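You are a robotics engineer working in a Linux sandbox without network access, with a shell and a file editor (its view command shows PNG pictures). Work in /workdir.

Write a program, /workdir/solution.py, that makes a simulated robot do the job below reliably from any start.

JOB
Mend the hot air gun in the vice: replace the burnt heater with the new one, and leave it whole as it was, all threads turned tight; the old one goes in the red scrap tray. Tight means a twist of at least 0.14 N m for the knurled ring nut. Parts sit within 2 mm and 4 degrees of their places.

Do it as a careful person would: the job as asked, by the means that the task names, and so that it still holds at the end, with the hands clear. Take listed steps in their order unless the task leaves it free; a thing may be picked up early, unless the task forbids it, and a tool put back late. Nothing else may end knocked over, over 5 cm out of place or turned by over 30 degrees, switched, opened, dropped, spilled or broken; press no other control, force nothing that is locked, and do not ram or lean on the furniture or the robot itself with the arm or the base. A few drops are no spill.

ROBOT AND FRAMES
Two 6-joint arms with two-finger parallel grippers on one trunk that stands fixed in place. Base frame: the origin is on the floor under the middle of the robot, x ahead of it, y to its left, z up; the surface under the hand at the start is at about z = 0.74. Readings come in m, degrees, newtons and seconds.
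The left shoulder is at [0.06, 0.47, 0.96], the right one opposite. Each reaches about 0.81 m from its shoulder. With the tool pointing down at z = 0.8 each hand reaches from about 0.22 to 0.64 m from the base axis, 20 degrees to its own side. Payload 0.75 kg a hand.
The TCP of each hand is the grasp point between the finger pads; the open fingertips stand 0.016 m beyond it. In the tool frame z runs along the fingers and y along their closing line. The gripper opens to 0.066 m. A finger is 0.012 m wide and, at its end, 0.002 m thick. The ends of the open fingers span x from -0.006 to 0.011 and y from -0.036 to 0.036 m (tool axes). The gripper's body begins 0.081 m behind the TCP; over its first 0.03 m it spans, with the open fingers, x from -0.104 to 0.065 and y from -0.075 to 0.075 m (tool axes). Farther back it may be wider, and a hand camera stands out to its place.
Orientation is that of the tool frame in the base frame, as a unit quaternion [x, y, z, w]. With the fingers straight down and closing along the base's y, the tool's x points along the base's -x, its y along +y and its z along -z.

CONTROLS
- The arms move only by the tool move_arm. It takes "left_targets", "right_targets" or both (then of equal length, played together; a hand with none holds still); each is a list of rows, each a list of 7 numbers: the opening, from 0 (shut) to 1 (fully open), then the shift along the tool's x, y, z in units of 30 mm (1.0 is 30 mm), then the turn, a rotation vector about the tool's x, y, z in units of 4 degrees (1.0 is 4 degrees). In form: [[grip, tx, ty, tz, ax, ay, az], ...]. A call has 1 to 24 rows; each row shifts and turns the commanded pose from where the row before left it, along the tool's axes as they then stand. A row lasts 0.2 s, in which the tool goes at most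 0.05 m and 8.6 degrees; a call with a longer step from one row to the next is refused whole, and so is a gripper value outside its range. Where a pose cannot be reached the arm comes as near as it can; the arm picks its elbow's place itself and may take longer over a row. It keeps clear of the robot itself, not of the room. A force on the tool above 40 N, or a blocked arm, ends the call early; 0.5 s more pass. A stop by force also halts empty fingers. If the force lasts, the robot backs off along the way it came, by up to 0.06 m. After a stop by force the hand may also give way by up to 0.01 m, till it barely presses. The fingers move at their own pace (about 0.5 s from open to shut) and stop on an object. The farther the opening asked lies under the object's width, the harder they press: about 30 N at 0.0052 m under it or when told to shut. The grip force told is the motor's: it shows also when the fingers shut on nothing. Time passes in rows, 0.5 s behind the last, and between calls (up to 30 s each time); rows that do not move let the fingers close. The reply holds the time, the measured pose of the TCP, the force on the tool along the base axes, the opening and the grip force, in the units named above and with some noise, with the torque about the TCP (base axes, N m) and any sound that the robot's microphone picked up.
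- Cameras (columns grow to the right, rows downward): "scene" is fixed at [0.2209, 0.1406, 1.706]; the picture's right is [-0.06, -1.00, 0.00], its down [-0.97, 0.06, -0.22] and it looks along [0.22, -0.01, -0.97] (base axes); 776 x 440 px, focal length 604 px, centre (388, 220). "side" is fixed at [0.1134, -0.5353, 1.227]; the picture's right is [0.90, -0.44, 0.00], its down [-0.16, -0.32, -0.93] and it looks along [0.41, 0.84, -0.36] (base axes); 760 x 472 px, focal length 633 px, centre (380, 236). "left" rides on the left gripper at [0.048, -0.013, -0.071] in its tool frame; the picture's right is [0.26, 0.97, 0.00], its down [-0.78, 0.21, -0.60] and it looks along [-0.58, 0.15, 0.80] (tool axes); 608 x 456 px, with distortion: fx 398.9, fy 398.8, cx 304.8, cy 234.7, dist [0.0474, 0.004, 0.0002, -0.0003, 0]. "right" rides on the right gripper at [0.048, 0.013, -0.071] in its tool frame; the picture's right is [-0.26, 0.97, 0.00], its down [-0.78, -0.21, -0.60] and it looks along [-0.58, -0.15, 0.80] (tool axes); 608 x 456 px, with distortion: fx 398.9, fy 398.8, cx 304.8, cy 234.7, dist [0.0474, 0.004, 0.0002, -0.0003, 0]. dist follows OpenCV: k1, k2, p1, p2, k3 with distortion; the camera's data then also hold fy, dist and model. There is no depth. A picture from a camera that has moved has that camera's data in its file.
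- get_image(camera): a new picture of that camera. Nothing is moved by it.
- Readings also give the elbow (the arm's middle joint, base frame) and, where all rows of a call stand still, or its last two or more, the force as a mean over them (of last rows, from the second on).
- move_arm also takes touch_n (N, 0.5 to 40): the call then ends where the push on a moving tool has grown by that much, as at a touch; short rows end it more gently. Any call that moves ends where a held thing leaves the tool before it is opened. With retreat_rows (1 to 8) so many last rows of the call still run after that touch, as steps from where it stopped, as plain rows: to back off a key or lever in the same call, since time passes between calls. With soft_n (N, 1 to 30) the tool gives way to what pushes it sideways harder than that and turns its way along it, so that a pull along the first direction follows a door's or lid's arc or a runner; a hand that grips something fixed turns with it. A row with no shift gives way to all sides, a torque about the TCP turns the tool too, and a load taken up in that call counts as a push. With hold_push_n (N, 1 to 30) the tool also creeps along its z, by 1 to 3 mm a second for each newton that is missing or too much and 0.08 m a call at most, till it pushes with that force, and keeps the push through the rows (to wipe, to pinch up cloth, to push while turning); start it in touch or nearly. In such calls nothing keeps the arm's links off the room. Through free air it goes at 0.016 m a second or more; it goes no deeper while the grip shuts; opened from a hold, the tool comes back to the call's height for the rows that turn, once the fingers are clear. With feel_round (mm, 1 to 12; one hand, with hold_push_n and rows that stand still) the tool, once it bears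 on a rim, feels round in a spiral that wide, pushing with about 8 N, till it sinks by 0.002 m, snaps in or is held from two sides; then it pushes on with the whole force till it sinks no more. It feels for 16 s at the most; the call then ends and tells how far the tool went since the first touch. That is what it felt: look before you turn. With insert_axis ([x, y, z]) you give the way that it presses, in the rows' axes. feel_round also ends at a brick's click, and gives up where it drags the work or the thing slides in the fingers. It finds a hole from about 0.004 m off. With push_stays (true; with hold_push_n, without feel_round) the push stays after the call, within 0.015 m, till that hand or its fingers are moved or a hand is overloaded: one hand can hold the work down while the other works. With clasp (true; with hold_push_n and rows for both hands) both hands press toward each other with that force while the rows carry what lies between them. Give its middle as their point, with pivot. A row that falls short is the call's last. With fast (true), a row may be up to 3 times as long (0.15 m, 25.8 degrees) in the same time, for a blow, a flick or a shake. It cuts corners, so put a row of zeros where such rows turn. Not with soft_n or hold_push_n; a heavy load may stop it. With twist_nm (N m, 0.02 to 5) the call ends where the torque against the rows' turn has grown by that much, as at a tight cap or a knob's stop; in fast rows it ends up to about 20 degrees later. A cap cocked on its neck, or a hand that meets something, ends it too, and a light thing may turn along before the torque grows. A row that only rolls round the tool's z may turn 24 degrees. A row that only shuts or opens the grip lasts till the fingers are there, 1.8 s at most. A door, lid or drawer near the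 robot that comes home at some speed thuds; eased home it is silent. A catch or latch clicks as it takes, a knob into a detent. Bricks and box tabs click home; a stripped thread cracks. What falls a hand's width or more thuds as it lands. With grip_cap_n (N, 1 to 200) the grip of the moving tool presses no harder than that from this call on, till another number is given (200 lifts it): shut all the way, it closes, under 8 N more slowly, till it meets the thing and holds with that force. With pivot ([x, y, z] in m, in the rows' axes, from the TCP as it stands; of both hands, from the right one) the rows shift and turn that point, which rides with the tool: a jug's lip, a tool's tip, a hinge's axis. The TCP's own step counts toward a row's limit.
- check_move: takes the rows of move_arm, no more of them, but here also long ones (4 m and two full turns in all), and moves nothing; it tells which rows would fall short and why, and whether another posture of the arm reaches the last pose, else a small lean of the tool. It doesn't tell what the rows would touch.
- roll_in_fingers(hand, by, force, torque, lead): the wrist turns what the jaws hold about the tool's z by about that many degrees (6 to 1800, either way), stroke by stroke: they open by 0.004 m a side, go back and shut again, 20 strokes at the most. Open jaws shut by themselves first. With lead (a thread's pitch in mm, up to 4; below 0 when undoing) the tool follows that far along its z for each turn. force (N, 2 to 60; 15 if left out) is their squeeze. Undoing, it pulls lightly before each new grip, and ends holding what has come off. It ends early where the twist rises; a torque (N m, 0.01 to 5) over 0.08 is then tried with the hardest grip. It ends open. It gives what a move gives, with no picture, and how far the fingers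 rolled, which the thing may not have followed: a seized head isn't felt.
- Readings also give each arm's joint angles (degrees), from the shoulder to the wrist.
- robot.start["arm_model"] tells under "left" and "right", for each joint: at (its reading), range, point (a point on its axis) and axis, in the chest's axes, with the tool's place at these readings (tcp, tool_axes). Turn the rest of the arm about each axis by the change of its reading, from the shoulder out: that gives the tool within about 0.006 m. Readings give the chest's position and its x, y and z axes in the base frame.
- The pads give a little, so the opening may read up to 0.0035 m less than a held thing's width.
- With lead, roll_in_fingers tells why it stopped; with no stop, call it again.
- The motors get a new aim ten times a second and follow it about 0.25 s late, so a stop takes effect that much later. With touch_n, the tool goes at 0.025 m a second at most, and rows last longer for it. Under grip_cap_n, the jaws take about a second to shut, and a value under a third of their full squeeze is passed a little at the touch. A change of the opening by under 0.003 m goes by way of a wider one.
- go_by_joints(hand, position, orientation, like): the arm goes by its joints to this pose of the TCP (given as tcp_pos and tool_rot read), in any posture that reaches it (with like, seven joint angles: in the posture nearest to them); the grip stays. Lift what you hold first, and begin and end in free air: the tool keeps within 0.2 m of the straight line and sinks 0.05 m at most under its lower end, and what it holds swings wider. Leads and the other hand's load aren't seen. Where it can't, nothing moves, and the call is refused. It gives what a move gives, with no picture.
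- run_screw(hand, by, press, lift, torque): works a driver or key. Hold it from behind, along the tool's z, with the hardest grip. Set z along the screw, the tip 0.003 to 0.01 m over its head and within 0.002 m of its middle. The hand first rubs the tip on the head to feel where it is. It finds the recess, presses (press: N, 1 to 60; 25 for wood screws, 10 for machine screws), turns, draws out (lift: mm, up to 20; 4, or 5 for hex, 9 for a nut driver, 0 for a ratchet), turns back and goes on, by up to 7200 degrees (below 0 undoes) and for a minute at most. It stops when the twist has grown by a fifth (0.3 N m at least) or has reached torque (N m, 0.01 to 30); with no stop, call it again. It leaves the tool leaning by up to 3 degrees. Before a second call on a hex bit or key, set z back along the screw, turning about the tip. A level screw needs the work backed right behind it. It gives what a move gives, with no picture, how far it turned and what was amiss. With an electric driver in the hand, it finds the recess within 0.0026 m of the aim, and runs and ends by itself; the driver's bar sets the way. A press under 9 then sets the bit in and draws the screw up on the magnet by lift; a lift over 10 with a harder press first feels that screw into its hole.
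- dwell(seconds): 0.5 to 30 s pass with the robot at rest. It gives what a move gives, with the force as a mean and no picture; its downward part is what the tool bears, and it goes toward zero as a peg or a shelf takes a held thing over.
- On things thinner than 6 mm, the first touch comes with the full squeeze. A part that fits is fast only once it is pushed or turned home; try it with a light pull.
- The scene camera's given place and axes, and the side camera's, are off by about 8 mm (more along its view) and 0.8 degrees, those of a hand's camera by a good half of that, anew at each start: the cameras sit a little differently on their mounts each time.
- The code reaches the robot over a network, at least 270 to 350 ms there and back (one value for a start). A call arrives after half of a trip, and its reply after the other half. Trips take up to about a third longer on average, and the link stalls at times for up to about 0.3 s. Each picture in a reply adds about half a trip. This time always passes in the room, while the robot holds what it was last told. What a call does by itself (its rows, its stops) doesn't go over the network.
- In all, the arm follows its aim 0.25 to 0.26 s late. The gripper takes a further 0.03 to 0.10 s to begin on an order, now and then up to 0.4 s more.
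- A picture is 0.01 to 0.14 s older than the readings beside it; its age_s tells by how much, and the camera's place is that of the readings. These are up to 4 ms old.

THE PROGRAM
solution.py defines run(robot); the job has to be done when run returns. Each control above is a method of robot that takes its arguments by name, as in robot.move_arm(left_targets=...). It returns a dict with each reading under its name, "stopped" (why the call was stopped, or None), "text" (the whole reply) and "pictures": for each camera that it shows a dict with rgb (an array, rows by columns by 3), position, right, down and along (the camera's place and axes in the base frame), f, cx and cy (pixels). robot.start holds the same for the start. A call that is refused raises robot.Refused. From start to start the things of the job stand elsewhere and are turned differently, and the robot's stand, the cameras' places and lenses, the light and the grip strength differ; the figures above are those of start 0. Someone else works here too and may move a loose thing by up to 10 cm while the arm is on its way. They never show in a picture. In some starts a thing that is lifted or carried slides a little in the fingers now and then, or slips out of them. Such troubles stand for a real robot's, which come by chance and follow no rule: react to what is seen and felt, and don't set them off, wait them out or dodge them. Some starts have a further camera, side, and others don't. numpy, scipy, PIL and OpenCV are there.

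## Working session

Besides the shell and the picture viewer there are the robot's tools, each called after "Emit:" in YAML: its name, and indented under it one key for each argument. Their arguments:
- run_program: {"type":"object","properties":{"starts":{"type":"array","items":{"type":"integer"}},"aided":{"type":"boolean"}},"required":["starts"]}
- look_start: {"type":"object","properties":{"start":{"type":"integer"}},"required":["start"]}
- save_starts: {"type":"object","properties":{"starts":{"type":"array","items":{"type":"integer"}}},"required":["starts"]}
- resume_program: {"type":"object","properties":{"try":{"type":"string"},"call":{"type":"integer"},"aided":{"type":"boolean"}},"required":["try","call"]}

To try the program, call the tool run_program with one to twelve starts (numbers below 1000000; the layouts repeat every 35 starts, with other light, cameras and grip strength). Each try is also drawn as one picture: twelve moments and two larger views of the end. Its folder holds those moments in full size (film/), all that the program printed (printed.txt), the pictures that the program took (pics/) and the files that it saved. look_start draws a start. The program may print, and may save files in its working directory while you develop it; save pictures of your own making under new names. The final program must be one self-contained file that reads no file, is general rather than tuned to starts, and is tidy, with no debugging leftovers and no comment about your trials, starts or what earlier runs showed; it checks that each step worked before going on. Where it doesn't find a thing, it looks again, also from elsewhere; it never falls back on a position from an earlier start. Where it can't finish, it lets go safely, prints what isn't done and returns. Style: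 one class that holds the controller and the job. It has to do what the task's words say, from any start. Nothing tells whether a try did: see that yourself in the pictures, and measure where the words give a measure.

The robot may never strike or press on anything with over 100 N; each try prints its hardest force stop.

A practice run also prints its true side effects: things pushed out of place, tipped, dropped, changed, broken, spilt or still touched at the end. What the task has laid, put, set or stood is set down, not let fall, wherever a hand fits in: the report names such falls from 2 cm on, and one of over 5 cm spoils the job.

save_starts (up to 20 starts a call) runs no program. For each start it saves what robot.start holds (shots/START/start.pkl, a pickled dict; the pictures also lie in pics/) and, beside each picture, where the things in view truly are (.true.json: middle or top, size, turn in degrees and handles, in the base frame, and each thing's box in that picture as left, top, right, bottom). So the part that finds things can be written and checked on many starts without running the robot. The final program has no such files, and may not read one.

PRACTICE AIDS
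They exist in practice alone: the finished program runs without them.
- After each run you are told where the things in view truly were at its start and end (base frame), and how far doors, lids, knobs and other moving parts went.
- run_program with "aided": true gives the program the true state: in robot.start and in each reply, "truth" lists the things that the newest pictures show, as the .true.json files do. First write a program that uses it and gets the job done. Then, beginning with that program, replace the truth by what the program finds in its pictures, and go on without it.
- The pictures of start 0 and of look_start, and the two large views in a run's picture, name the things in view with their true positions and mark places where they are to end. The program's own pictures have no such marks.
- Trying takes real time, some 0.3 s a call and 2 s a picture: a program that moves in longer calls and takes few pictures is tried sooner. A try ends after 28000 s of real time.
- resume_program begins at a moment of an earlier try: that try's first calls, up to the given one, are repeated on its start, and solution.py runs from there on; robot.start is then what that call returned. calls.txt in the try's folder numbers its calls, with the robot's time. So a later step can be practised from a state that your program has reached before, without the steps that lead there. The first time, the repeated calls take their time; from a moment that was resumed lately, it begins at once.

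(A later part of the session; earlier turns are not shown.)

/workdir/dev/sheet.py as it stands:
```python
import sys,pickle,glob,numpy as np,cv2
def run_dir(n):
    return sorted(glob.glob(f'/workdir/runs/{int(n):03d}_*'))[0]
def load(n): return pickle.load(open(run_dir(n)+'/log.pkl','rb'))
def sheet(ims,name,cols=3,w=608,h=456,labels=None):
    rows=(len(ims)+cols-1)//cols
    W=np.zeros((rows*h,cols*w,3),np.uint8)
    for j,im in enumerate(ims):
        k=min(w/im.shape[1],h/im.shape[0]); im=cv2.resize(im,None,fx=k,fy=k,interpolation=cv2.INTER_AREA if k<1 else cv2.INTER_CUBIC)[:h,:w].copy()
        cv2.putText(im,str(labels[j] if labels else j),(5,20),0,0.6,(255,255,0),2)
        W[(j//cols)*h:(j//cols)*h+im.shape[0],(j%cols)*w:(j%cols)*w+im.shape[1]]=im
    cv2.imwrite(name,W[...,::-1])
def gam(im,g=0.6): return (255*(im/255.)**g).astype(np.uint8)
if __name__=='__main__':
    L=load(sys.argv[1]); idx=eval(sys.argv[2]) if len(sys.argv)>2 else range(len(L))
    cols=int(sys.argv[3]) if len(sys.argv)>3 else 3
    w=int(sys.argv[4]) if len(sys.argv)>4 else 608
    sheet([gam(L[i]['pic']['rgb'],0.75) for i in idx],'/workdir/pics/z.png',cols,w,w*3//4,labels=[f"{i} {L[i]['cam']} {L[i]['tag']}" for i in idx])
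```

```bash
cd /workdir; cat src/81_nut.py src/82_carry.py src/83_fit.py src/84_main.py src/90_run.py
```

```text
    # ------------------------------------------------------------ the ring nut

    def nut_pose(self, wrist=0):
        """Fingertips on the upper half of the nut, with the last joint at about that angle."""
        point = apply(self.where("nut"), (0, 0, NUT_HEIGHT + 0.0085))
        for tilt in range(12):
            T = pose(point, facing(self.outward(point), tilt) @ turn("z", -wrist))
            if self.reachable(T, 14):
                return T
        raise RuntimeError("the ring nut is out of reach")

    def roll(self, degrees, pace=20, rest=0, **options):
        """Turns the hand about its own axis; above 0 is anticlockwise from above."""
        n = int(abs(degrees) / pace) + 1
        return self.play([self.aims["left"] @ pose(rotation=turn("z", -degrees * min(k / n, 1)))
                          for k in range(1, n + rest + 1)], **options)

    def wrist(self):
        return self.q[5] / DEG

    def off_centre(self):
        return np.linalg.norm((self.where("hand") - self.nut_pose())[:2, 3])

    def reach_nut(self):
        if not self.on_gun("nut"):
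            self.define("nut", "vice", pose((0, 0, NUT_FREE)), (0.4, 0.4, 1.5), 1)
        T = self.nut_pose()
        self.set_gap(0.066)
        self.travel(self.drawn_in(moved(T, 0.05 * T[:3, 0] + 0.03 * UP)))
        self.confirm("vice")
        self.go(moved(self.nut_pose(), 0.008 * UP), pace=0.01)
        self.confirm("vice")
        self.go(self.nut_pose(), pace=0.005)

    def unwind(self, wrist):
        """Opens and rolls the hand around the nut."""
        self.set_gap(0.054)
        if self.off_centre() > 4 * MM:
            self.go(self.nut_pose(self.wrist()), 2 * MM, pace=0.005)
        self.roll(wrist - self.wrist())

    def pinch_nut(self, wrist, force):
        self.unwind(wrist)
        self.see(self.picture(), *self.family("vice"))
        self.go(self.nut_pose(wrist), 1.5 * MM, pace=0.005)
        self.set_gap(0, grip_cap_n=force)
        if not 0.031 < self.gap() < 0.038:
            raise RuntimeError("the fingers did not close on the ring nut")

    def advance_nut(self, degrees):
        nut = self.things["nut"]
        nut.pose[2, 3] = np.clip(nut.pose[2, 3] + PITCH * degrees / 360, NUT_SEAT, NUT_FREE)
        self.loosen("nut", (0, 0, 0.4), 0)
        self.undone = max(min(self.undone, THREAD) + degrees, 0)

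    def comes_up(self):
        """Pulls lightly, notes whether the hand rose, and goes back."""
        start, q = self.where("hand"), self.q
        self.drive(self.need_posture(moved(start, 0.009 * UP)), pace=0.002)
        rise = self.where("hand")[2, 3] - start[2, 3]
        self.drive(q, pace=0.002)
        return rise > 0.004

    def undo_nut(self):
        """Long strokes for the length of the thread, then short and gentle ones until the nut can be lifted."""
        self.reach_nut()
        self.thread = "stuck"
        for _ in range(10):
            self.pinch_nut(-160, 25 if self.undone else 200)
            if self.undone < THREAD:
                self.roll(320)
            else:
                self.roll(120, pace=6, twist_nm=0.2)
            self.advance_nut(self.wrist() + 160)
            if self.undone >= THREAD and self.comes_up():
                self.thread = "free"
                self.unwind(0)
                return
        raise RuntimeError("the ring nut did not come off its thread")

    def screw_down(self):
        """One stroke of tightening, in small steps wherever the nut resists. Tells whether it got tight."""
        easy, hard = 4, 0
        while self.wrist() > -150:
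            if easy >= 4:
                easy *= self.roll(max(-160 - self.wrist(), -180), pace=8, twist_nm=0.1)
                continue
            self.roll(-3, pace=2, rest=3)
            twist = self.state["left_wrist_torque"][2]
            easy = easy + 1 if twist < 0.11 else 0
            hard += twist > 0.2
            if twist > TIGHT or hard > 15 or hard > 2 and self.off_centre() > 4 * MM:
                return True
        return False

    def tighten_nut(self):
        self.reach_nut()
        for _ in range(8):
            self.pinch_nut(160, 8 if self.thread == "free" else 200)
            self.thread = "started"
            tight = self.screw_down()
            self.advance_nut(self.wrist() - 160)
            if tight:
                break
        self.unwind(0)
        self.loosen("nut", (0, 0, 1.5), 0)
        self.confirm("vice")
        self.back_off()
        self.confirm("vice")
        if not tight or self.things["nut"].pose[2, 3] > NUT_SEAT + 1.8 * MM:
            self.thread = "stuck"
            raise RuntimeError("the ring nut did not draw down tight")
        self.thread = "tight"
    # ------------------------------------------------------------ taking and setting down

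    def grip_pose(self, name, R, shift):
        """A tilted hand grips nearer to the foot, which its camera must see; no fingertip gets under a lying thing."""
        own = self.where(name)
        point = apply(own, (0, 0, GRIP_HEIGHT[name] + shift - min(0.033 * (1 + own[:3, 2] @ R[:, 2]), 0.013)))
        T = pose(point - R @ PAD, R)
        lowest = apply(T, FINGERTIP)[:, 2].min() - abs(R[2, 1]) * (WIDTH[name] / 2 + LYING_PLAY)
        return moved(T, lies(own) * max(point[2] - lowest - WIDTH[name] / 2 + MM, 0) * R[:, 2] / R[2, 2])

    def grips_on(self, name):
        """Costs, hand axes and shifts along a thing for holding it. One that lies is best held ready to stand up."""
        own = self.where(name)
        if not lies(own):
            return [(tilt + abs(swing) / 4 + 4 * shift, facing(self.outward(own[:3, 3]) + swing, tilt), shift * MM)
                    for swing, tilt, shift in product(range(-60, 61, 10), (*range(0, 44, 4), *range(44, 61, 2)), (0, 5))]
        axis = own[:3, 2]
        ahead = aligning(UP, axis) @ facing(bearing(axis))
        return [(abs(roll) + abs(shift) + min(abs(tilt - 90) + 180 * (name != "old"), 2 * tilt + 200 * back),
                 spin(roll * DEG * axis) @ ahead @ turn("y", -tilt) @ turn("z", 180 * back), shift * MM)
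                for tilt, roll, back, shift in product(range(50, 131, 8), (0, -10, 10, -20, 20), (0, 1), (0, -14, 14))]

    def choose_grip(self, name, lift, also):
        """The best way to hold a thing; if it stands, one that also suits the poses that also gives for it."""
        lying, best, least = lies(self.where(name)), None, np.inf
        spare = self.family(name) + ["old", "new"] * (name == "tube" and not lying)
        for cost, *way in sorted(self.grips_on(name), key=lambda option: option[0]):
            if cost >= least:
                break
            T = self.grip_pose(name, *way)
            poses = [T, moved(T, lift * UP), moved(T, -0.04 * T[:3, 2])]
            extra = self.awkwardness(poses, spare + ["tray", "stand"] * bool(lying))
            if cost + extra < least and lying:
                extra += 15 * max(4 - self.clearance(poses, spare) / MM, 0)
            elif cost + extra < least:
                extra = min(self.awkwardness(poses + also(T), spare), extra + 300)
            if cost + extra < least:
                best, least = way, cost + extra
        if best is None:
            raise RuntimeError(f"there is no way to reach the {TITLES[name]}")
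        return best

    def grasp(self, name, lift=0.0, also=lambda T: []):
        lying = lies(self.where(name))
        self.set_gap(WIDTH[name] + 2 * LYING_PLAY if lying else 0.05)
        R, shift = self.choose_grip(name, lift, also)
        self.travel(self.drawn_in(moved(self.grip_pose(name, R, shift), -0.05 * R[:, 2])))
        spot = self.where(name)[:3, 3]
        self.confirm(name)
        if np.linalg.norm(self.where(name)[:3, 3] - spot) > 0.012:
            raise RuntimeError(f"the {TITLES[name]} has been moved")
        if lying:
            self.go(moved(self.grip_pose(name, R, shift), -0.022 * R[:, 2]), 1.5 * MM, pace=0.01)
        self.go(self.grip_pose(name, R, shift), pace=0.004 if lying else 0.01)
        self.confirm(name)
        self.go(self.grip_pose(name, R, shift), 1 * MM, pace=0.004)
        self.set_gap(0, grip_cap_n=30)
        if abs(self.gap() - WIDTH[name]) > 0.003:
            raise RuntimeError(f"the fingers did not close on the {TITLES[name]}")
        held = inv(self.where("hand")) @ self.where(name)
        held = pose(PAD, aligning(held[:3, 2], held[:3, 2] * [1, 0, 1])) @ pose(-PAD) @ held
        held[1, 3] = 0
        self.held, self.spot = name, self.where(name)[:3, 3]
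        self.define(name, "hand", held, 1.2, (2, 2, 7 if lying else 2))
        if name == "tube":
            self.define("nut", "tube", pose((0, 0, NUT_SEAT - TUBE_SEAT)), 0.4, 0.5)

    def take(self, name, lift, also=lambda T: []):
        if self.held != name:
            if self.root(name) != "vice":
                self.locate(name)
            self.grasp(name, lift, also)
            self.go(moved(self.where("hand"), lift * UP), pace=0.004)
        self.watch()

    def watch(self, *others):
        """Looks at the held thing, and at others that should be in view."""
        if self.gap() < 0.004:
            raise RuntimeError(f"the {TITLES[self.held]} has slipped out")
        view, self.spot = self.picture(), self.where(self.held)[:3, 3]
        if self.held == "tube" and (height := self.over_seat("tube")) < 0.02:
            self.define("nut", "tube", pose((0, 0, max(NUT_FREE - height, NUT_SEAT) - TUBE_SEAT)),
                        (0.4, 0.4, 1.5 if height < 0.007 else 0.4), 0.5)
        self.follow(view, self.held)
        return [self.follow(view, name) for name in others]

    def over_seat(self, name):
        """How high a part is over its seat on the gun; infinite if it is elsewhere."""
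        *aside, height = apply(inv(self.where("vice")), self.where(name)[:3, 3])
        return height - SEATS[name]["vice"] if np.hypot(*aside) < 0.005 else np.inf

    def bringing(self, goal):
        """The hand's pose that brings the held thing to the goal."""
        return goal @ inv(self.things[self.held].pose)

    def upright(self, position, heading):
        """The held thing upright at a position, turned so that the hand has that heading."""
        R = self.where(self.held)[:3, :3]
        level = aligning(R[:, 2], UP)
        now = bearing(level @ self.where("hand")[:3, 1]) - 90
        return pose(position, turn("z", heading - now) @ level @ R)

    def release(self, parent=None, gap=0.045):
        name, T = self.held, self.where(self.held)
        self.set_gap(gap)
        self.held = None
        self.define(name, parent, inv(self.where(parent)) @ T, 1.5, 1.5)

    def back_off(self):
        hand = self.where("hand")
        self.go(self.drawn_in(moved(hand, -0.05 * hand[:3, 2])), pace=0.012)

    def free_spot(self):
        """A place on the mat before the vice that is well away from everything."""
        balls = self.obstacles()
        spots = apply(self.where("vice"), np.array(grid((-130, -110), range(-40, 201, 20), 0)) * MM)
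        room = (np.linalg.norm(spots[:, None, :2] - balls[:, :2], axis=2) - balls[:, 3]).min(1)
        reach = np.linalg.norm((spots - self.arms["left"].points[0])[:, :2], axis=1)
        return spots[np.argmax(np.minimum(room, 0.065) - 0.1 * abs(reach - 0.4))]

    def lay_pose(self, point, heading, lean):
        """The hand's pose that sets the held thing on a surface, about a point and leaning back from a heading."""
        way, sine = turn("z", heading), np.sin(lean * DEG)
        rise = (0.018 if self.held == "tube" else 0.0095) * sine ** 4
        goal = self.upright(point + 0.027 * sine * way[:, 0] + rise * UP, heading)
        goal[:3, :3] = spin(-lean * DEG * way[:, 1]) @ goal[:3, :3]
        return self.bringing(goal)

    def choose_lay(self, point, headings, spare=()):
        """The best of the headings, given with their costs, and a lean: the tube upright if it can be, a heater low."""
        leans = {0: 0, -90: 200, 90: 200} if self.held == "tube" else {-90: 0, 90: 0, 50: 0, 45: 10, 40: 20, 35: 30}

        def cost(way):
            poses = [self.lay_pose(point + height * UP, *way) for height in (0, 0.05)]
            swing = wrap(way[0] - self.outward(point))
            return self.awkwardness(poses, spare) + abs(swing) / 9 + headings[way[0]] + leans[way[1]]
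        return min(product(headings, leans), key=cost)

    def put_down(self):
        """Sets the held thing down on the mat. What does not stand there is looked for before it is taken again."""
        name, spot = self.held, self.free_spot()
        heading, lean = self.choose_lay(spot, {self.outward(spot) + swing: 0 for swing in range(-120, 121, 20)})
        self.travel(self.lay_pose(spot + 0.03 * UP, heading, lean))
        self.watch()
        self.go(self.lay_pose(spot - 0.002 * UP, heading, lean), pace=0.004)
        self.release(gap=0.035 if lean else 0.045)
        if lean:
            self.lose(name, spot)
        else:
            self.define("tube", None, pose((*self.where("tube")[:2, 3], TABLE)), (2, 2, 0.3), 0.5)
            self.define("nut", "tube", np.eye(4), 0.4, 0.5)
            self.follow(self.picture(), "tube")
        self.go(moved(self.where("hand"), 0.07 * UP), pace=0.015)

    def park_tube(self):
        if self.on_gun("nut"):
            self.define("nut", "tube", inv(self.where("tube")) @ self.where("nut"), 0.5, 1)
        self.take("tube", 0.075)
        if not self.scrapped and "old" not in self.things:
            self.define("old", "vice", pose((0, 0, HEATER_SEAT)), 0.5, (1, 1, 3))
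        self.put_down()

    def scrap_old(self):
        def bottom(height=0.0):
            return apply(self.where("tray"), (0, 0, 0.004 + height))

        if self.held == "old":
            self.locate("tray")
        self.take("old", 0.03)
        across = bearing(self.where("tray")[:3, 0])
        way = self.choose_lay(bottom(), {across: 15, across + 90: 0, across + 180: 15, across + 270: 0}, ["tray"])
        self.travel(self.lay_pose(bottom(0.05), *way))
        for height in (0.02, 0):
            if not self.watch("tray")[0]:
                raise RuntimeError("the scrap tray is not where it was")
            self.go(self.lay_pose(bottom(height), *way), pace=0.006)
        self.release(gap=0.035)
        del self.things["old"]
        self.scrapped = True
        self.go(moved(self.where("hand"), 0.06 * UP), pace=0.015)
    # ------------------------------------------------------------ putting together

    def guide(self, seat, height, tolerance, stride, most=0.008):
        """Steers the held thing over its seat by the camera as it sinks to a height. Tells whether it got there."""
        lowest, idle = np.inf, 0
        while True:
            self.watch("vice")
            off = self.where(self.held)[:3, 3] - seat()[:3, 3]
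            above, aside = off[2] - height, np.linalg.norm(off[:2])
            if above < lowest - 0.5 * MM:
                lowest, idle = above, 0
            if idle > 4 or above < -5 * MM or above < 1.2 * MM and aside < tolerance * (1 + idle / 6):
                return above < 1.2 * MM
            idle += 1
            self.nudge(moved(self.bringing(seat()), off[2] * UP), np.clip(above, -1 * MM, stride), most)

    def insert(self, seat, gates):
        """Lowers the held thing to its seat, through gates (height, play, height once it is in)."""
        self.travel(self.bringing(moved(seat(), (gates[0][0] + 0.025) * UP)))
        self.watch("vice")
        self.go(self.bringing(moved(seat(), (gates[0][0] + 0.01) * UP)), pace=0.004)
        for height, play, inside in gates:
            self.guide(seat, height + 0.003, play, 0.005)
            idling = self.load()
            for x, y, twist in DITHERS[:6 if self.held == "tube" else None]:
                def aside():
                    return seat() @ pose((x * MM, y * MM, 0), turn("z", twist))
                if self.load() > idling:
                    self.nudge(self.where("hand"), idling - 0.003 - self.load())
                    self.guide(aside, height + 0.003, play, 0)
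                if self.guide(aside, inside, 0.003, 0.003, idling + 0.012):
                    break
            else:
                raise RuntimeError(f"the {TITLES[self.held]} did not go into its seat")

    def press(self, depths, until=lambda: False):
        """Pushes straight down, harder step by step, and lets up again."""
        q, idling = self.q, min(self.load(), 0)
        for depth in depths:
            self.play([self.loaded(q, idling + depth - less) for less in (0.003, 0, 0, 0)])
            if until():
                break
        self.play([self.loaded(self.q, idling + less) for less in (0.006, 0.003, 0)])

    def socket_pose(self, R, height=0.0):
        """Where the heater belongs, turned the way that is nearest to R."""
        seat = self.where("vice") @ pose((0, 0, HEATER_SEAT + height))
        return seat if seat[:3, 0] @ R[:, 0] > 0 else seat @ pose(rotation=turn("z", 180))

    def fit_new(self):
        def at_socket(T):
            start = self.where("new")
            return [self.socket_pose(start[:3, :3], height) @ inv(start) @ T for height in (0, 0.035)]

        def effort(R):
            poses = [self.bringing(self.socket_pose(R, height)) for height in (0.035, 0.015)]
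            swing = wrap(bearing(poses[0][:3, 1]) - 90 - self.outward(poses[0][:3, 3]))
            clear = poses[0][2, 2] < -0.4 and apply(inv(self.things["new"].pose), FINGERTIP)[:, 2].min() > 0.016
            return self.awkwardness(poses, ["vice"]) + abs(swing) if clear else np.inf

        if self.on_gun("new") and self.over_seat("new") < 0.004:
            self.grasp("new")
        else:
            self.take("new", 0.03, at_socket)
            R = min((self.where("vice")[:3, :3] @ turn("z", yaw) for yaw in (0, 180)), key=effort)
            if effort(R) == np.inf:
                return self.put_down()
            self.insert(lambda: self.socket_pose(R), [(0.007, 0.55 * MM, 0.0015)])
        steep = self.where("hand")[2, 2] < -0.9
        if not self.snapped:
            self.press(np.arange(0.01, 0.032 if steep else 0.016, 0.004), lambda: self.snapped)
        self.release("vice")
        self.follow(self.picture(), "vice")
        self.back_off()

    def over_gun(self, T, height):
        """The hand's pose over the gun, facing outward, if it holds the tube as it would at T."""
        seat, tube = apply(self.where("vice"), (0, 0, TUBE_SEAT + height)), self.where("tube")
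        R = turn("z", self.outward(seat) - bearing(T[:3, 1]) + 90)
        return pose(seat, R @ tube[:3, :3]) @ inv(tube) @ T

    def refit_tube(self):
        self.take("tube", 0.03, lambda T: [self.over_gun(T, height) for height in (0, 0.09)])
        R = self.upright(np.zeros(3), self.outward(self.where("vice")[:3, 3]))[:3, :3]
        self.insert(lambda: pose(apply(self.where("vice"), (0, 0, TUBE_SEAT)), R),
                    [(0.0625, 1.2 * MM, 0.056), (0.0085, 0.7 * MM, 0)])
        self.press([0.01])
        self.leave_tube()

    def leave_tube(self):
        self.release("vice")
        self.define("nut", "tube", pose((0, 0, NUT_FREE - TUBE_SEAT)), (0.4, 0.4, 1.5), 1)
        self.follow(self.picture(), "vice")
    # ------------------------------------------------------------ the course of the job

    def next_step(self):
        if not self.surveyed:
            return self.survey
        if self.lost:
            return self.find_lost
        if self.on_gun("tube") and (self.thread == "stuck" or self.thread != "free" and not self.snapped):
            return self.undo_nut
        if lies(self.where("tube")) or not self.snapped and (self.on_gun("tube") or self.held == "tube"):
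            return self.park_tube
        if not self.snapped:
            return self.fit_new if self.scrapped else self.scrap_old
        if not self.on_gun("tube") or self.thread == "free" and self.over_seat("tube") > 0.002:
            return self.refit_tube
        return None if self.thread == "tight" else self.tighten_nut

    def lose(self, name, spot):
        for member in self.family(name):
            del self.things[member]
        self.held, self.lost, self.spot = None, name, spot

    def find_lost(self):
        """Finds the part that left the fingers. The burnt heater may stay if it fell into the tray."""
        name = self.lost
        self.set_gap(0.066)
        self.discover(name, self.spot)
        self.locate(name)
        self.lost = None
        if name == "old" and (abs(apply(inv(self.where("tray")) @ self.where("old"), (0, 0, 0.033))) < (0.045, 0.06, 0.02)).all():
            del self.things["old"]
            self.scrapped = True

    def get_clear(self):
        """Takes the hand out of whatever went wrong."""
        if self.held and self.gap() < 0.004:
            self.lose(self.held, (2 * self.spot + self.where(self.held)[:3, 3]) / 3)
        elif self.held and not self.grips():
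            # It has slid until the fingers caught a thinner end.
            self.watch("vice")
            if self.held != "tube" or self.over_seat("tube") > 0.056:
                return self.put_down()
            self.go(moved(self.where("hand"), -self.over_seat("tube") * UP), pace=0.004)
            self.leave_tube()
        if not self.held:
            self.set_gap(0.055)
        hand = self.where("hand")
        if hand[2, 3] < TABLE + 0.235:
            self.go(self.drawn_in(moved(hand, (0.07 if self.held == "tube" else 0.04) * UP)), pace=0.006)

    def withdraw(self):
        if self.held:
            self.put_down()
        self.set_gap(0.066)
        self.travel(pose((0.3, 0.35, 1.03), facing(-20)))

    def attempt(self, action):
        try:
            action()
        except (RuntimeError, self.robot.Refused) as trouble:
            print(f"Trouble: {trouble}.")
            return False
        return True

    def work(self):
        begun = []
        while (action := self.next_step()) and begun.count(action) < 4:
            begun.append(action)
            if not self.attempt(action):
                self.attempt(self.get_clear)
        if not self.attempt(self.withdraw):
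            self.attempt(self.get_clear)
            self.attempt(self.withdraw)
        left = [what for what, done in (("the burnt heater is not in the scrap tray", self.scrapped),
                                        ("the new heater is not fitted", self.snapped),
                                        ("the ring nut is not tight", self.thread == "tight")) if not done]
        print(f"Not done: {', '.join(left)}." if action else "Done.")
def run(robot):
    HeaterSwap(robot).work()
```

```bash
cd /workdir; cat dev/inject.py dev/debug.py dev/sub.py dev/dig.py dev/show.py dev/lg.sh dev/build.py
```

```text
from debug import *
import glob
class Inj(Dbg):
    """plan: [(step, nth drive while held, fraction of that call)]"""
    plan=[]; until=None
    def next_step(s):
        f=super().next_step(); s.cur=f.__name__ if f else None; s.nd=0
        if s.until and not s.plan and s.cur in s.until: return None
        return f
    def drive(s,last,pace=0.03,side='left'):
        if s.held and side=='left':
            if s.plan and s.plan[0][:2]==(s.cur,s.nd):
                frac=s.plan[0][2]; s.plan=s.plan[1:]; r=s.robot; mv=r.move_arm
                def m(**k):
                    del r.move_arm; rows=k['left_targets']; i=min(int(frac*len(rows)),len(rows)-3)
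                    for j in (i,i+1): rows[j][0]=0.55
                    s.log('  INJECT drop row',i,'of',len(rows)); return mv(**k)
                r.move_arm=m
            s.nd+=1
        return super().drive(last,pace,side)
    def snap(s,*a): return {k:v for k,v in super().snap(*a).items() if k not in('plan','until')}
def auto(robot,table):
    """table: {(run, call): (plan, until)} or {start: (plan, until)}"""
    st=robot.start
    for key,(plan,until) in table.items():
        if isinstance(key,int):
            if st['clock']>0: continue
            s0=pickle.load(open(f'/workdir/shots/{key%35}/start.pkl','rb'))
            if np.linalg.norm(np.subtract(s0['left_tcp_pos'],st['left_tcp_pos']))>.003: continue
            res=None
        else:
            ck=pickle.load(open(f'/workdir/runs/{key[0]}/ck_{key[1]}.pkl','rb'))['state']
            if not(0<=st['clock']-ck['clock']+.01<8 and np.linalg.norm(np.subtract(ck['left_tcp_pos'],st['left_tcp_pos']))<.002): continue
            res=(key[0],f'ck_{key[1]}')
        Inj.plan,Inj.until=plan,until; return play(robot,resume=res,cls=Inj)
    print('no entry'); return play(robot,cls=Inj) if st['clock']==0 else None
import sys,os,pickle,time,traceback; sys.path.insert(0,'/workdir/dev')
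from main import *
import main as _m
np.set_printoptions(suppress=True,precision=1,linewidth=200)
SC=np.r_[[1000]*3,[1/DEG]*3]
TN={'tube':'steel heater tube','nut':'knurled ring nut','new':'new heater','old':'burnt heater','stand':'heater stand','tray':'red scrap tray'}
MID={'tube':.043,'nut':.0075,'new':.033,'old':.033,'stand':.013,'tray':.014}
def fmt(v): return '['+' '.join(f'{x:.1f}' for x in v)+']'
class Proxy:
    def __init__(s,r,owner): s._r=r; s._o=owner; s.start=r.start; s.Refused=getattr(r,'Refused',Exception)
    def __getattr__(s,n):
        f=getattr(s._r,n)
        def g(**k):
            r=f(**k); o=s._o; o.n+=1
            if n=='get_image': o.raw=r['pictures'][k['camera']]; o.truth={t['name']:t for t in r.get('truth') or []}; o.npic+=1
            else:
                o.moves.append((o.n,n,dict(o.aims),{k:v for k,v in r.items() if k.startswith('left') or k in('clock','stopped')}))
                e=[l for l in r['text'].split('\n') if l and not l.startswith(('right','chest','left','clock','stops so far','stopped in'))]
                if r['stopped'] or e: o.log('  !!',r['stopped'],e)
            if n=='get_image' and 'heard' in r['text']: o.log('  !! img',[l for l in r['text'].split('\n') if 'heard' in l])
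            return r
        return g
class Dbg(HeaterSwap):
    def __init__(s,robot):
        s.moves=[]; s.drives=[]; s.n=0; s.npic=0; s.truth={}; s.f=open('log.txt','w'); s.im=None
        s.robot=Proxy(robot,s)
        if 'arm_model' in robot.start and robot.start.get('clock',1)==0: super().__init__(s.robot)
    def log(s,*a): print(s.n,*a,file=s.f,flush=True)
    def snap(s,full=False): return {k:v for k,v in s.__dict__.items() if k not in("robot","f","raw","im","state","moves","drives")+(() if full else ("first_scene",))}|{'state':{k:v for k,v in s.state.items() if k not in('pictures','truth')}}
    def check(s,name): pickle.dump(s.snap(True),open(f'ck_{s.n}.pkl','wb')); s.log('=====',name,'t',s.state['clock'])
    def restore(s,path): s.undone=1200; s.__dict__.update(pickle.load(open(path,"rb")))
    def picture(s,camera='left'):
        v=super().picture(camera); os.makedirs('v',exist_ok=True)
        pickle.dump((s.snap(),s.raw,camera),open(f'v/{s.n}.pkl','wb'))
        s.im=(255*(s.raw['rgb']/255.)**0.7).astype(np.uint8); s.tag=s.n; cv2.imwrite(f'v/{s.n}.jpg',s.im[...,::-1]); return v
    def draw(s,view,names,change=None,bad=False):
        for n,m in s.outlines(view,names,change).items():
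            px,nn=edge_normals(view,m,s.in_view(view,n,change)); d,w=choose_edges(*edge_offers(view,px,nn,3),1.2)
            for p,ww in zip(np.round(px).astype(int),w): s.im[p[1]:p[1]+2,p[0]:p[0]+2]=(255,0,0) if bad else (0,255,0) if ww>.4 else (255,0,255)
        cv2.imwrite(f'v/{s.tag}.jpg',s.im[...,::-1])
    def fit(s,view,names,**k):
        s.lastfit=f=super().fit(view,names,**k); s.__dict__.get('fits',[]).append(f); return f
    def terr(s,names):
        o=[]
        for n in names:
            t=s.truth.get(TN.get(n))
            if t and 'centre' in t:
                T=s.where(n); o.append(f"{n}{fmt((apply(T,(0,0,MID[n]))-t['centre'])*1000)}"+(f"y{wrap(bearing(T[:3,0])-90-t['yaw'],180):.0f}" if n in('new','old','stand','tray') else '')+f" t{np.degrees(np.arccos(min(1,T[2,2]))):.1f}/{t['tilt']}")
        return ' '.join(o)
    def see(s,view,*names,**k):
        ok=super().see(view,*names,**k); f=s.lastfit
        s.draw(view,names,None if ok else getattr(f,'change',None),not ok)
        s.log('see','OK' if ok else 'FAIL',f'{f.score:.2f} n{getattr(f,"count",0)} s{getattr(f,"strain",0):.0f}',' '.join(f'{n}:{v:.2f}' for n,v in f.scores.items()),
              'M'+fmt(unstep(inv(s.mount)@s.things['left'].pose)*SC) if 'finger a' in names else 'D'+fmt(s.offsets/DEG)+fmt(s.things['hand'].pose[:3,3]*1000),s.terr(names),
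              'H'+fmt(unstep(pose(rotation=np.diag([-1.,1,-1]))@s.things[s.held].pose)[:3]*1000) if s.held in names else '')
        del s.lastfit; return ok
    def search(s,view,name,*a,**k):
        ok=super().search(view,name,*a,**k); s.log('search',name,ok,fmt(s.where(name)[:3,3]*1000) if ok else '',s.terr([name]) if ok else '')
        if ok: s.draw(view,[name])
        return ok
    def go(s,T,tolerance=None,*a,**k):
        t=s.state['clock']; r=super().go(T,tolerance,*a,**k); H=s.where('hand')
        s.log('  go',fmt(T[:3,3]*1000),f'h{bearing(T[:3,1])-90:.0f} t{np.degrees(np.arccos(min(1,-T[2,2]))):.0f} err',fmt((H[:3,3]-T[:3,3])*1000),f'{np.linalg.norm(unspin(H[:3,:3].T@T[:3,:3]))/DEG:.1f}',f"{s.state['clock']-t:.0f}s F",fmt(s.state['left_wrist_force'])); return r
    def drive(s,last,pace=0.03,side='left'):
        q=s.q; r=super().drive(last,pace,side)
        if side=='left': s.drives.append((s.n,q,last,s.q,s.held,pace))
        return r
    def nudge(s,T,sink=0,*a,**k):
        e0=s.where('hand')[:3,3]-T[:3,3]; z=s.reading()[2,3]
        r=super().nudge(T,sink,*a,**k); s.log('    nudge',fmt(e0*1000),'->',fmt((s.where('hand')[:3,3]-T[:3,3])*1000),f"aimz {(s.aims['left'][2,3]-s.reading()[2,3])*1000:.1f} F",fmt(s.state['left_wrist_force']),
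            'rel'+fmt(apply(inv(s.where('vice')),s.where(s.held)[:3,3])*1000) if s.held else ''); return r
    def set_gap(s,m,**k):
        r=super().set_gap(m,**k)
        if m==0: s.log('  grip',s.gap(),s.state['left_grasp_force'])
        return r
    def follow(s,view,name):
        s.fits=[]; ok=super().follow(view,name); fs=s.fits; del s.fits
        names=s.family(name); f=max(fs,key=lambda g:g.score+0.03*(g is fs[0]))
        s.draw(view,names,None if ok else getattr(f,'change',None),not ok)
        s.log('fol','OK' if ok else 'FAIL','/'.join(f'{g.score:.2f}' for g in fs),'WIDE' if f is not fs[0] else '',f'n{getattr(f,"count",0)} s{getattr(f,"strain",0):.0f}',' '.join(f'{n}:{v:.2f}' for n,v in f.scores.items()),
              'D'+fmt(s.offsets/DEG),s.terr(names),'H'+fmt(unstep(pose(rotation=np.diag([-1.,1,-1]))@s.things[s.held].pose)[:3]*1000) if s.held in names else '')
        s.__dict__.pop('lastfit',0); return ok
    def roll(s,degrees,pace=20,**k):
        r=super().roll(degrees,pace,**k)
        if pace<20: s.log(f'    roll {degrees:.0f} w{s.wrist():.1f} tq',s.state['left_wrist_torque'][2],f'off {s.off_centre()*1000:.1f} z{(s.where("hand")[2,3]-.74)*1000:.1f} gap',s.gap())
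        return r
    def press(s,*a,**k):
        z=s.where('hand')[:3,3]; n=len(s.moves); super().press(*a,**k)
        s.log('  press',[(round((m[3]['left_tcp_pos'][2]-m[2]['left'][2,3])*1000),m[3]['left_wrist_force'][2]) for m in s.moves[n:]],fmt((s.where('hand')[:3,3]-z)*1000),s.snapped)
    def next_step(s):
        f=super().next_step(); s.check(f.__name__ if f else 'end'); return f
    def attempt(s,action):
        def f():
            try: action()
            except Exception as e: s.log('TROUBLE',action.__name__,e); raise
        return super().attempt(f)
def play(robot,resume=None,steps=None,cls=Dbg):
    J=cls(robot)
    if resume:
        import glob
        J.restore(glob.glob(f'/workdir/runs/{resume[0]}/{resume[1]}.pkl')[0])
    try:
        if steps:
            for f in steps: f(J)
        else: J.work()
    except BaseException:
        J.log(traceback.format_exc()); print(traceback.format_exc()[-300:])
        try: J.picture(); J.picture('scene')
        except Exception: pass
    pickle.dump((J.moves,J.drives,J.arms['left']),open('moves.pkl','wb'))
    return J
def sub(f,a,b):
    import glob
    f=glob.glob(f'/workdir/src/{f}*')[0]; s=open(f).read(); assert s.count(a)==1,(f,a,s.count(a)); open(f,'w').write(s.replace(a,b))
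def between(f,a,b,new):
    import glob
    f=glob.glob(f'/workdir/src/{f}*')[0]; s=open(f).read(); i=s.index(a); j=s.index(b,i) if b else len(s); open(f,'w').write(s[:i]+new+s[j:])
import sys,glob,re,numpy as np
for d in sorted(glob.glob(f'/workdir/runs/{sys.argv[1]}*'),key=lambda s:int(s.split('start')[1])):
    L=open(d+'/log.txt').read().split('\n')
    st=[(l.split()[2],float(l.split()[4])) for l in L if '=====' in l]
    dur=' '.join(f"{a[0][:5]}{b[1]-a[1]:.0f}" for a,b in zip(st,st[1:]))
    tq=[float(re.search(r'tq (\S+)',l)[1]) for l in L if ' tq ' in l]
    fails=[l.split()[0] for l in L if 'FAIL' in l]; wide=[l.split()[0]+re.search(r' (\w+):',l)[1][:3] for l in L if 'WIDE' in l]
    snd=[l.split()[0]+':'+l.split('heard: ')[1][:14].strip("']") for l in L if 'heard' in l]
    other=[l[:70] for l in L if '!!' in l and 'heard' not in l and 'torque grew' not in l]
    fz=max([float(re.search(r'F \[\S+ \S+ (\S+)\]',l)[1]) for l in L if 'nudge' in l] or [0])
    print(d.split('/')[-1][4:],dur,'| tq',max(tq or [0]),'fz',fz,'| FAIL',fails,'WIDE',wide,snd,other,[l for l in L if 'TROUBLE' in l])
import sys,glob,cv2; sys.path.insert(0,'/workdir/dev')
from sheet import sheet
d=sorted(glob.glob(f'/workdir/runs/{sys.argv[1]}*'))[0]; have=sorted(int(f.split('/')[-1][:-4]) for f in glob.glob(d+'/v/*.jpg'))
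idx=[]
for a in sys.argv[2].split(','):
    lo,hi=(a.split('-')*2)[:2]; idx+=[i for i in have if int(lo)<=i<=int(hi)]
cols=int(sys.argv[3]) if len(sys.argv)>3 else 3; w=int(sys.argv[4]) if len(sys.argv)>4 else 500
sheet([cv2.imread(f'{d}/v/{i}.jpg')[...,::-1] for i in idx],'/workdir/pics/z.png',cols,w,w*3//4,labels=idx)
#!/bin/bash
# lg.sh run from to [regex]
awk -v a=$2 -v b=$3 '$1>=a && $1<=b' runs/$1/log.txt | grep -E "${4:-.}" | sed 's/  */ /g' | cut -c1-${5:-170}
import glob,sys
def text(): return '\n\n\n'.join(open(f).read().strip('\n') if not f.split('/')[-1].startswith(('6','7','8')) else '@@'+open(f).read().strip('\n') for f in sorted(glob.glob('/workdir/src/*.py'))).replace('\n\n\n@@','\n\n')+'\n'
open('/workdir/dev/main.py','w').write(text())
```

```bash
cd /workdir; ls runs/029_start11 runs/029_start11/film | head -40; dev/lg.sh 029_start11 95 140 . 150 | head -70; python3 dev/show.py 029_start11 "98-136" 4 400
```

```text
runs/029_start11:
calls.txt
ck_0.pkl
ck_101.pkl
ck_14.pkl
ck_145.pkl
ck_250.pkl
ck_293.pkl
ck_337.pkl
ck_47.pkl
ck_64.pkl
ck_82.pkl
film
film.png
log.txt
moves.pkl
pics
printed.txt
solution.py
v

runs/029_start11/film:
00_0s.png
01_38s.png
02_78s.png
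03_132s.png
04_185s.png
05_263s.png
06_358s.png
07_500s.png
08_625s.png
09_777s.png
10_880s.png
11_1013s.png
95 grip 0.0164 32.7
96 go [499.0 -27.0 829.9] h-49 t24 err [-0.5 0.9 -2.2] 0.1 4s F [-6.1 5.9 0.2]
97 fol OK 0.72/0.72 n379 s1 new:0.73 D[-1.0 -0.0 -0.4 2.8 0.5 -2.3] new[1.4 -1.4 0.4]y-0 t1.8/2 H[-20.2 0.1 -46.4]
98 go [498.1 -26.0 921.6] h-49 t24 err [0.7 1.1 -1.0] 0.5 4s F [-11.8 16.0 -2.8]
98 INJECT drop row 7 of 14
99 !! None ['heard: thud']
99 TROUBLE fit_new the new heater has slipped
101 go [455.1 103.7 962.7] h-48 t25 err [-0.9 1.5 2.5] 0.4 3s F [-4.2 4.1 0.3]
101 ===== find_lost t 257.8
103 go [388.3 59.8 966.1] h-47 t0 err [0.6 2.1 -0.2] 0.3 3s F [-9.3 12.1 -3.9]
104 fol OK 0.73 n534 s0 vice:0.73 D[-1.0 0.0 -0.4 2.4 0.3 -1.8] 
104 search new False 
105 go [300.0 470.0 1000.0] h0 t0 err [-1.7 -1.6 -2.5] 1.0 8s F [-1.3 -1.0 0.7]
108 go [433.3 57.5 997.5] h-45 t0 err [-0.1 0.2 0.6] 0.3 8s F [-5.3 6.3 -1.5]
109 go [453.4 35.2 872.6] h-45 t0 err [0.8 0.3 -7.1] 0.6 3s F [0.1 -0.9 0.4]
110 fol OK 0.66 n531 s1 vice:0.67 D[-0.9 -0.0 -0.2 2.2 0.2 -1.8] 
110 search new False 
111 go [453.6 35.3 889.7] h-45 t1 err [0.7 -0.3 1.2] 0.1 6s F [-6.5 7.5 -0.2]
112 go [414.5 84.8 889.7] h-44 t0 err [-0.8 1.0 -2.4] 0.2 3s F [-7.0 7.5 -1.0]
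113 fol OK 0.74 n640 s0 vice:0.75 D[-1.0 -0.1 -0.2 2.4 0.3 -1.7] 
113 search new False 
114 go [432.3 16.7 872.6] h-48 t0 err [0.2 1.0 1.0] 0.2 6s F [-13.1 15.7 -1.5]
115 fol OK 0.65 n342 s0 vice:0.66 D[-0.9 -0.0 -0.1 2.4 0.2 -1.7] 
115 search new False 
116 go [432.7 17.3 892.9] h-48 t0 err [-0.0 0.2 -2.8] 0.2 4s F [-11.0 12.4 -1.8]
117 go [429.5 143.2 892.9] h-38 t0 err [-0.8 -1.7 -0.2] 0.4 4s F [0.9 -1.7 0.8]
118 go [429.5 143.2 872.6] h-38 t0 err [-0.7 0.3 -0.4] 0.2 2s F [-2.6 3.1 0.0]
119 fol OK 0.73 n640 s0 vice:0.73 D[-1.0 -0.1 -0.2 2.5 0.3 -1.8] 
119 search new False 
120 go [429.3 143.6 892.9] h-38 t0 err [-0.1 0.2 0.7] 0.1 5s F [-5.1 4.1 0.0]
121 go [427.7 18.3 892.9] h25 t0 err [0.3 -0.3 -0.6] 0.3 4s F [-3.1 3.3 0.4]
122 go [434.0 10.6 872.6] h25 t0 err [0.6 -0.8 -3.5] 0.2 2s F [3.1 -6.0 1.2]
123 fol OK 0.69 n401 s0 vice:0.70 D[-1.0 -0.0 -0.2 2.4 0.2 -1.7] 
123 search new False 
124 go [437.4 17.5 872.6] h26 t0 err [0.3 0.2 0.0] 0.2 4s F [-11.5 14.6 -0.8]
125 fol OK 0.68 n435 s0 vice:0.69 D[-1.0 0.0 -0.2 2.4 0.2 -1.8] 
125 search new False 
126 go [412.3 -6.5 872.6] h22 t0 err [0.6 -0.2 1.9] 0.2 4s F [-10.2 14.2 -1.1]
127 fol OK 0.69 n316 s0 vice:0.70 D[-1.0 0.0 -0.2 2.4 0.2 -1.8] 
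127 search new False 
128 go [449.9 66.6 889.7] h32 t0 err [-0.3 1.0 -0.9] 0.2 5s F [-6.9 6.8 -0.2]
129 fol OK 0.69 n663 s1 vice:0.69 D[-1.0 -0.2 0.1 2.3 -0.1 -1.8] 
129 search new False 
131 go [507.3 93.6 889.7] h-115 t0 err [-0.2 0.5 0.6] 0.2 10s F [-15.8 13.8 -2.5]
132 fol OK 0.65 n481 s1 vice:0.65 D[-0.9 -0.2 0.1 2.2 0.0 -1.5] 
132 search new False 
133 go [484.4 133.8 889.7] h-114 t0 err [-0.3 -0.5 -1.1] 0.4 5s F [-0.7 1.4 0.5]
134 fol OK 0.70 n641 s0 vice:0.71 D[-0.9 -0.1 -0.1 2.2 0.2 -1.5] 
134 search new False 
135 go [488.2 80.4 906.8] h-118 t0 err [0.7 -0.5 -5.0] 0.4 5s F [8.3 -8.7 2.8]
136 fol OK 0.65 n572 s0 vice:0.66 D[-0.9 -0.1 -0.1 2.3 0.2 -1.5] 
136 search new False 
137 go [484.7 191.8 872.6] h-108 t0 err [-1.2 0.9 0.2] 0.3 6s F [-5.0 3.6 -1.3]
138 fol OK 0.70 n539 s0 vice:0.71 D[-0.9 -0.1 -0.0 2.3 0.2 -1.6] 
138 search new False 
139 go [281.0 201.8 1028.9] h-40 t0 err [-1.7 1.5 -1.2] 0.4 7s F [-1.1 2.1 -0.9]
140 fol OK 0.75 n332 s0 vice:0.76 D[-0.9 -0.2 -0.1 2.3 0.3 -1.7] 
140 search new False 
```

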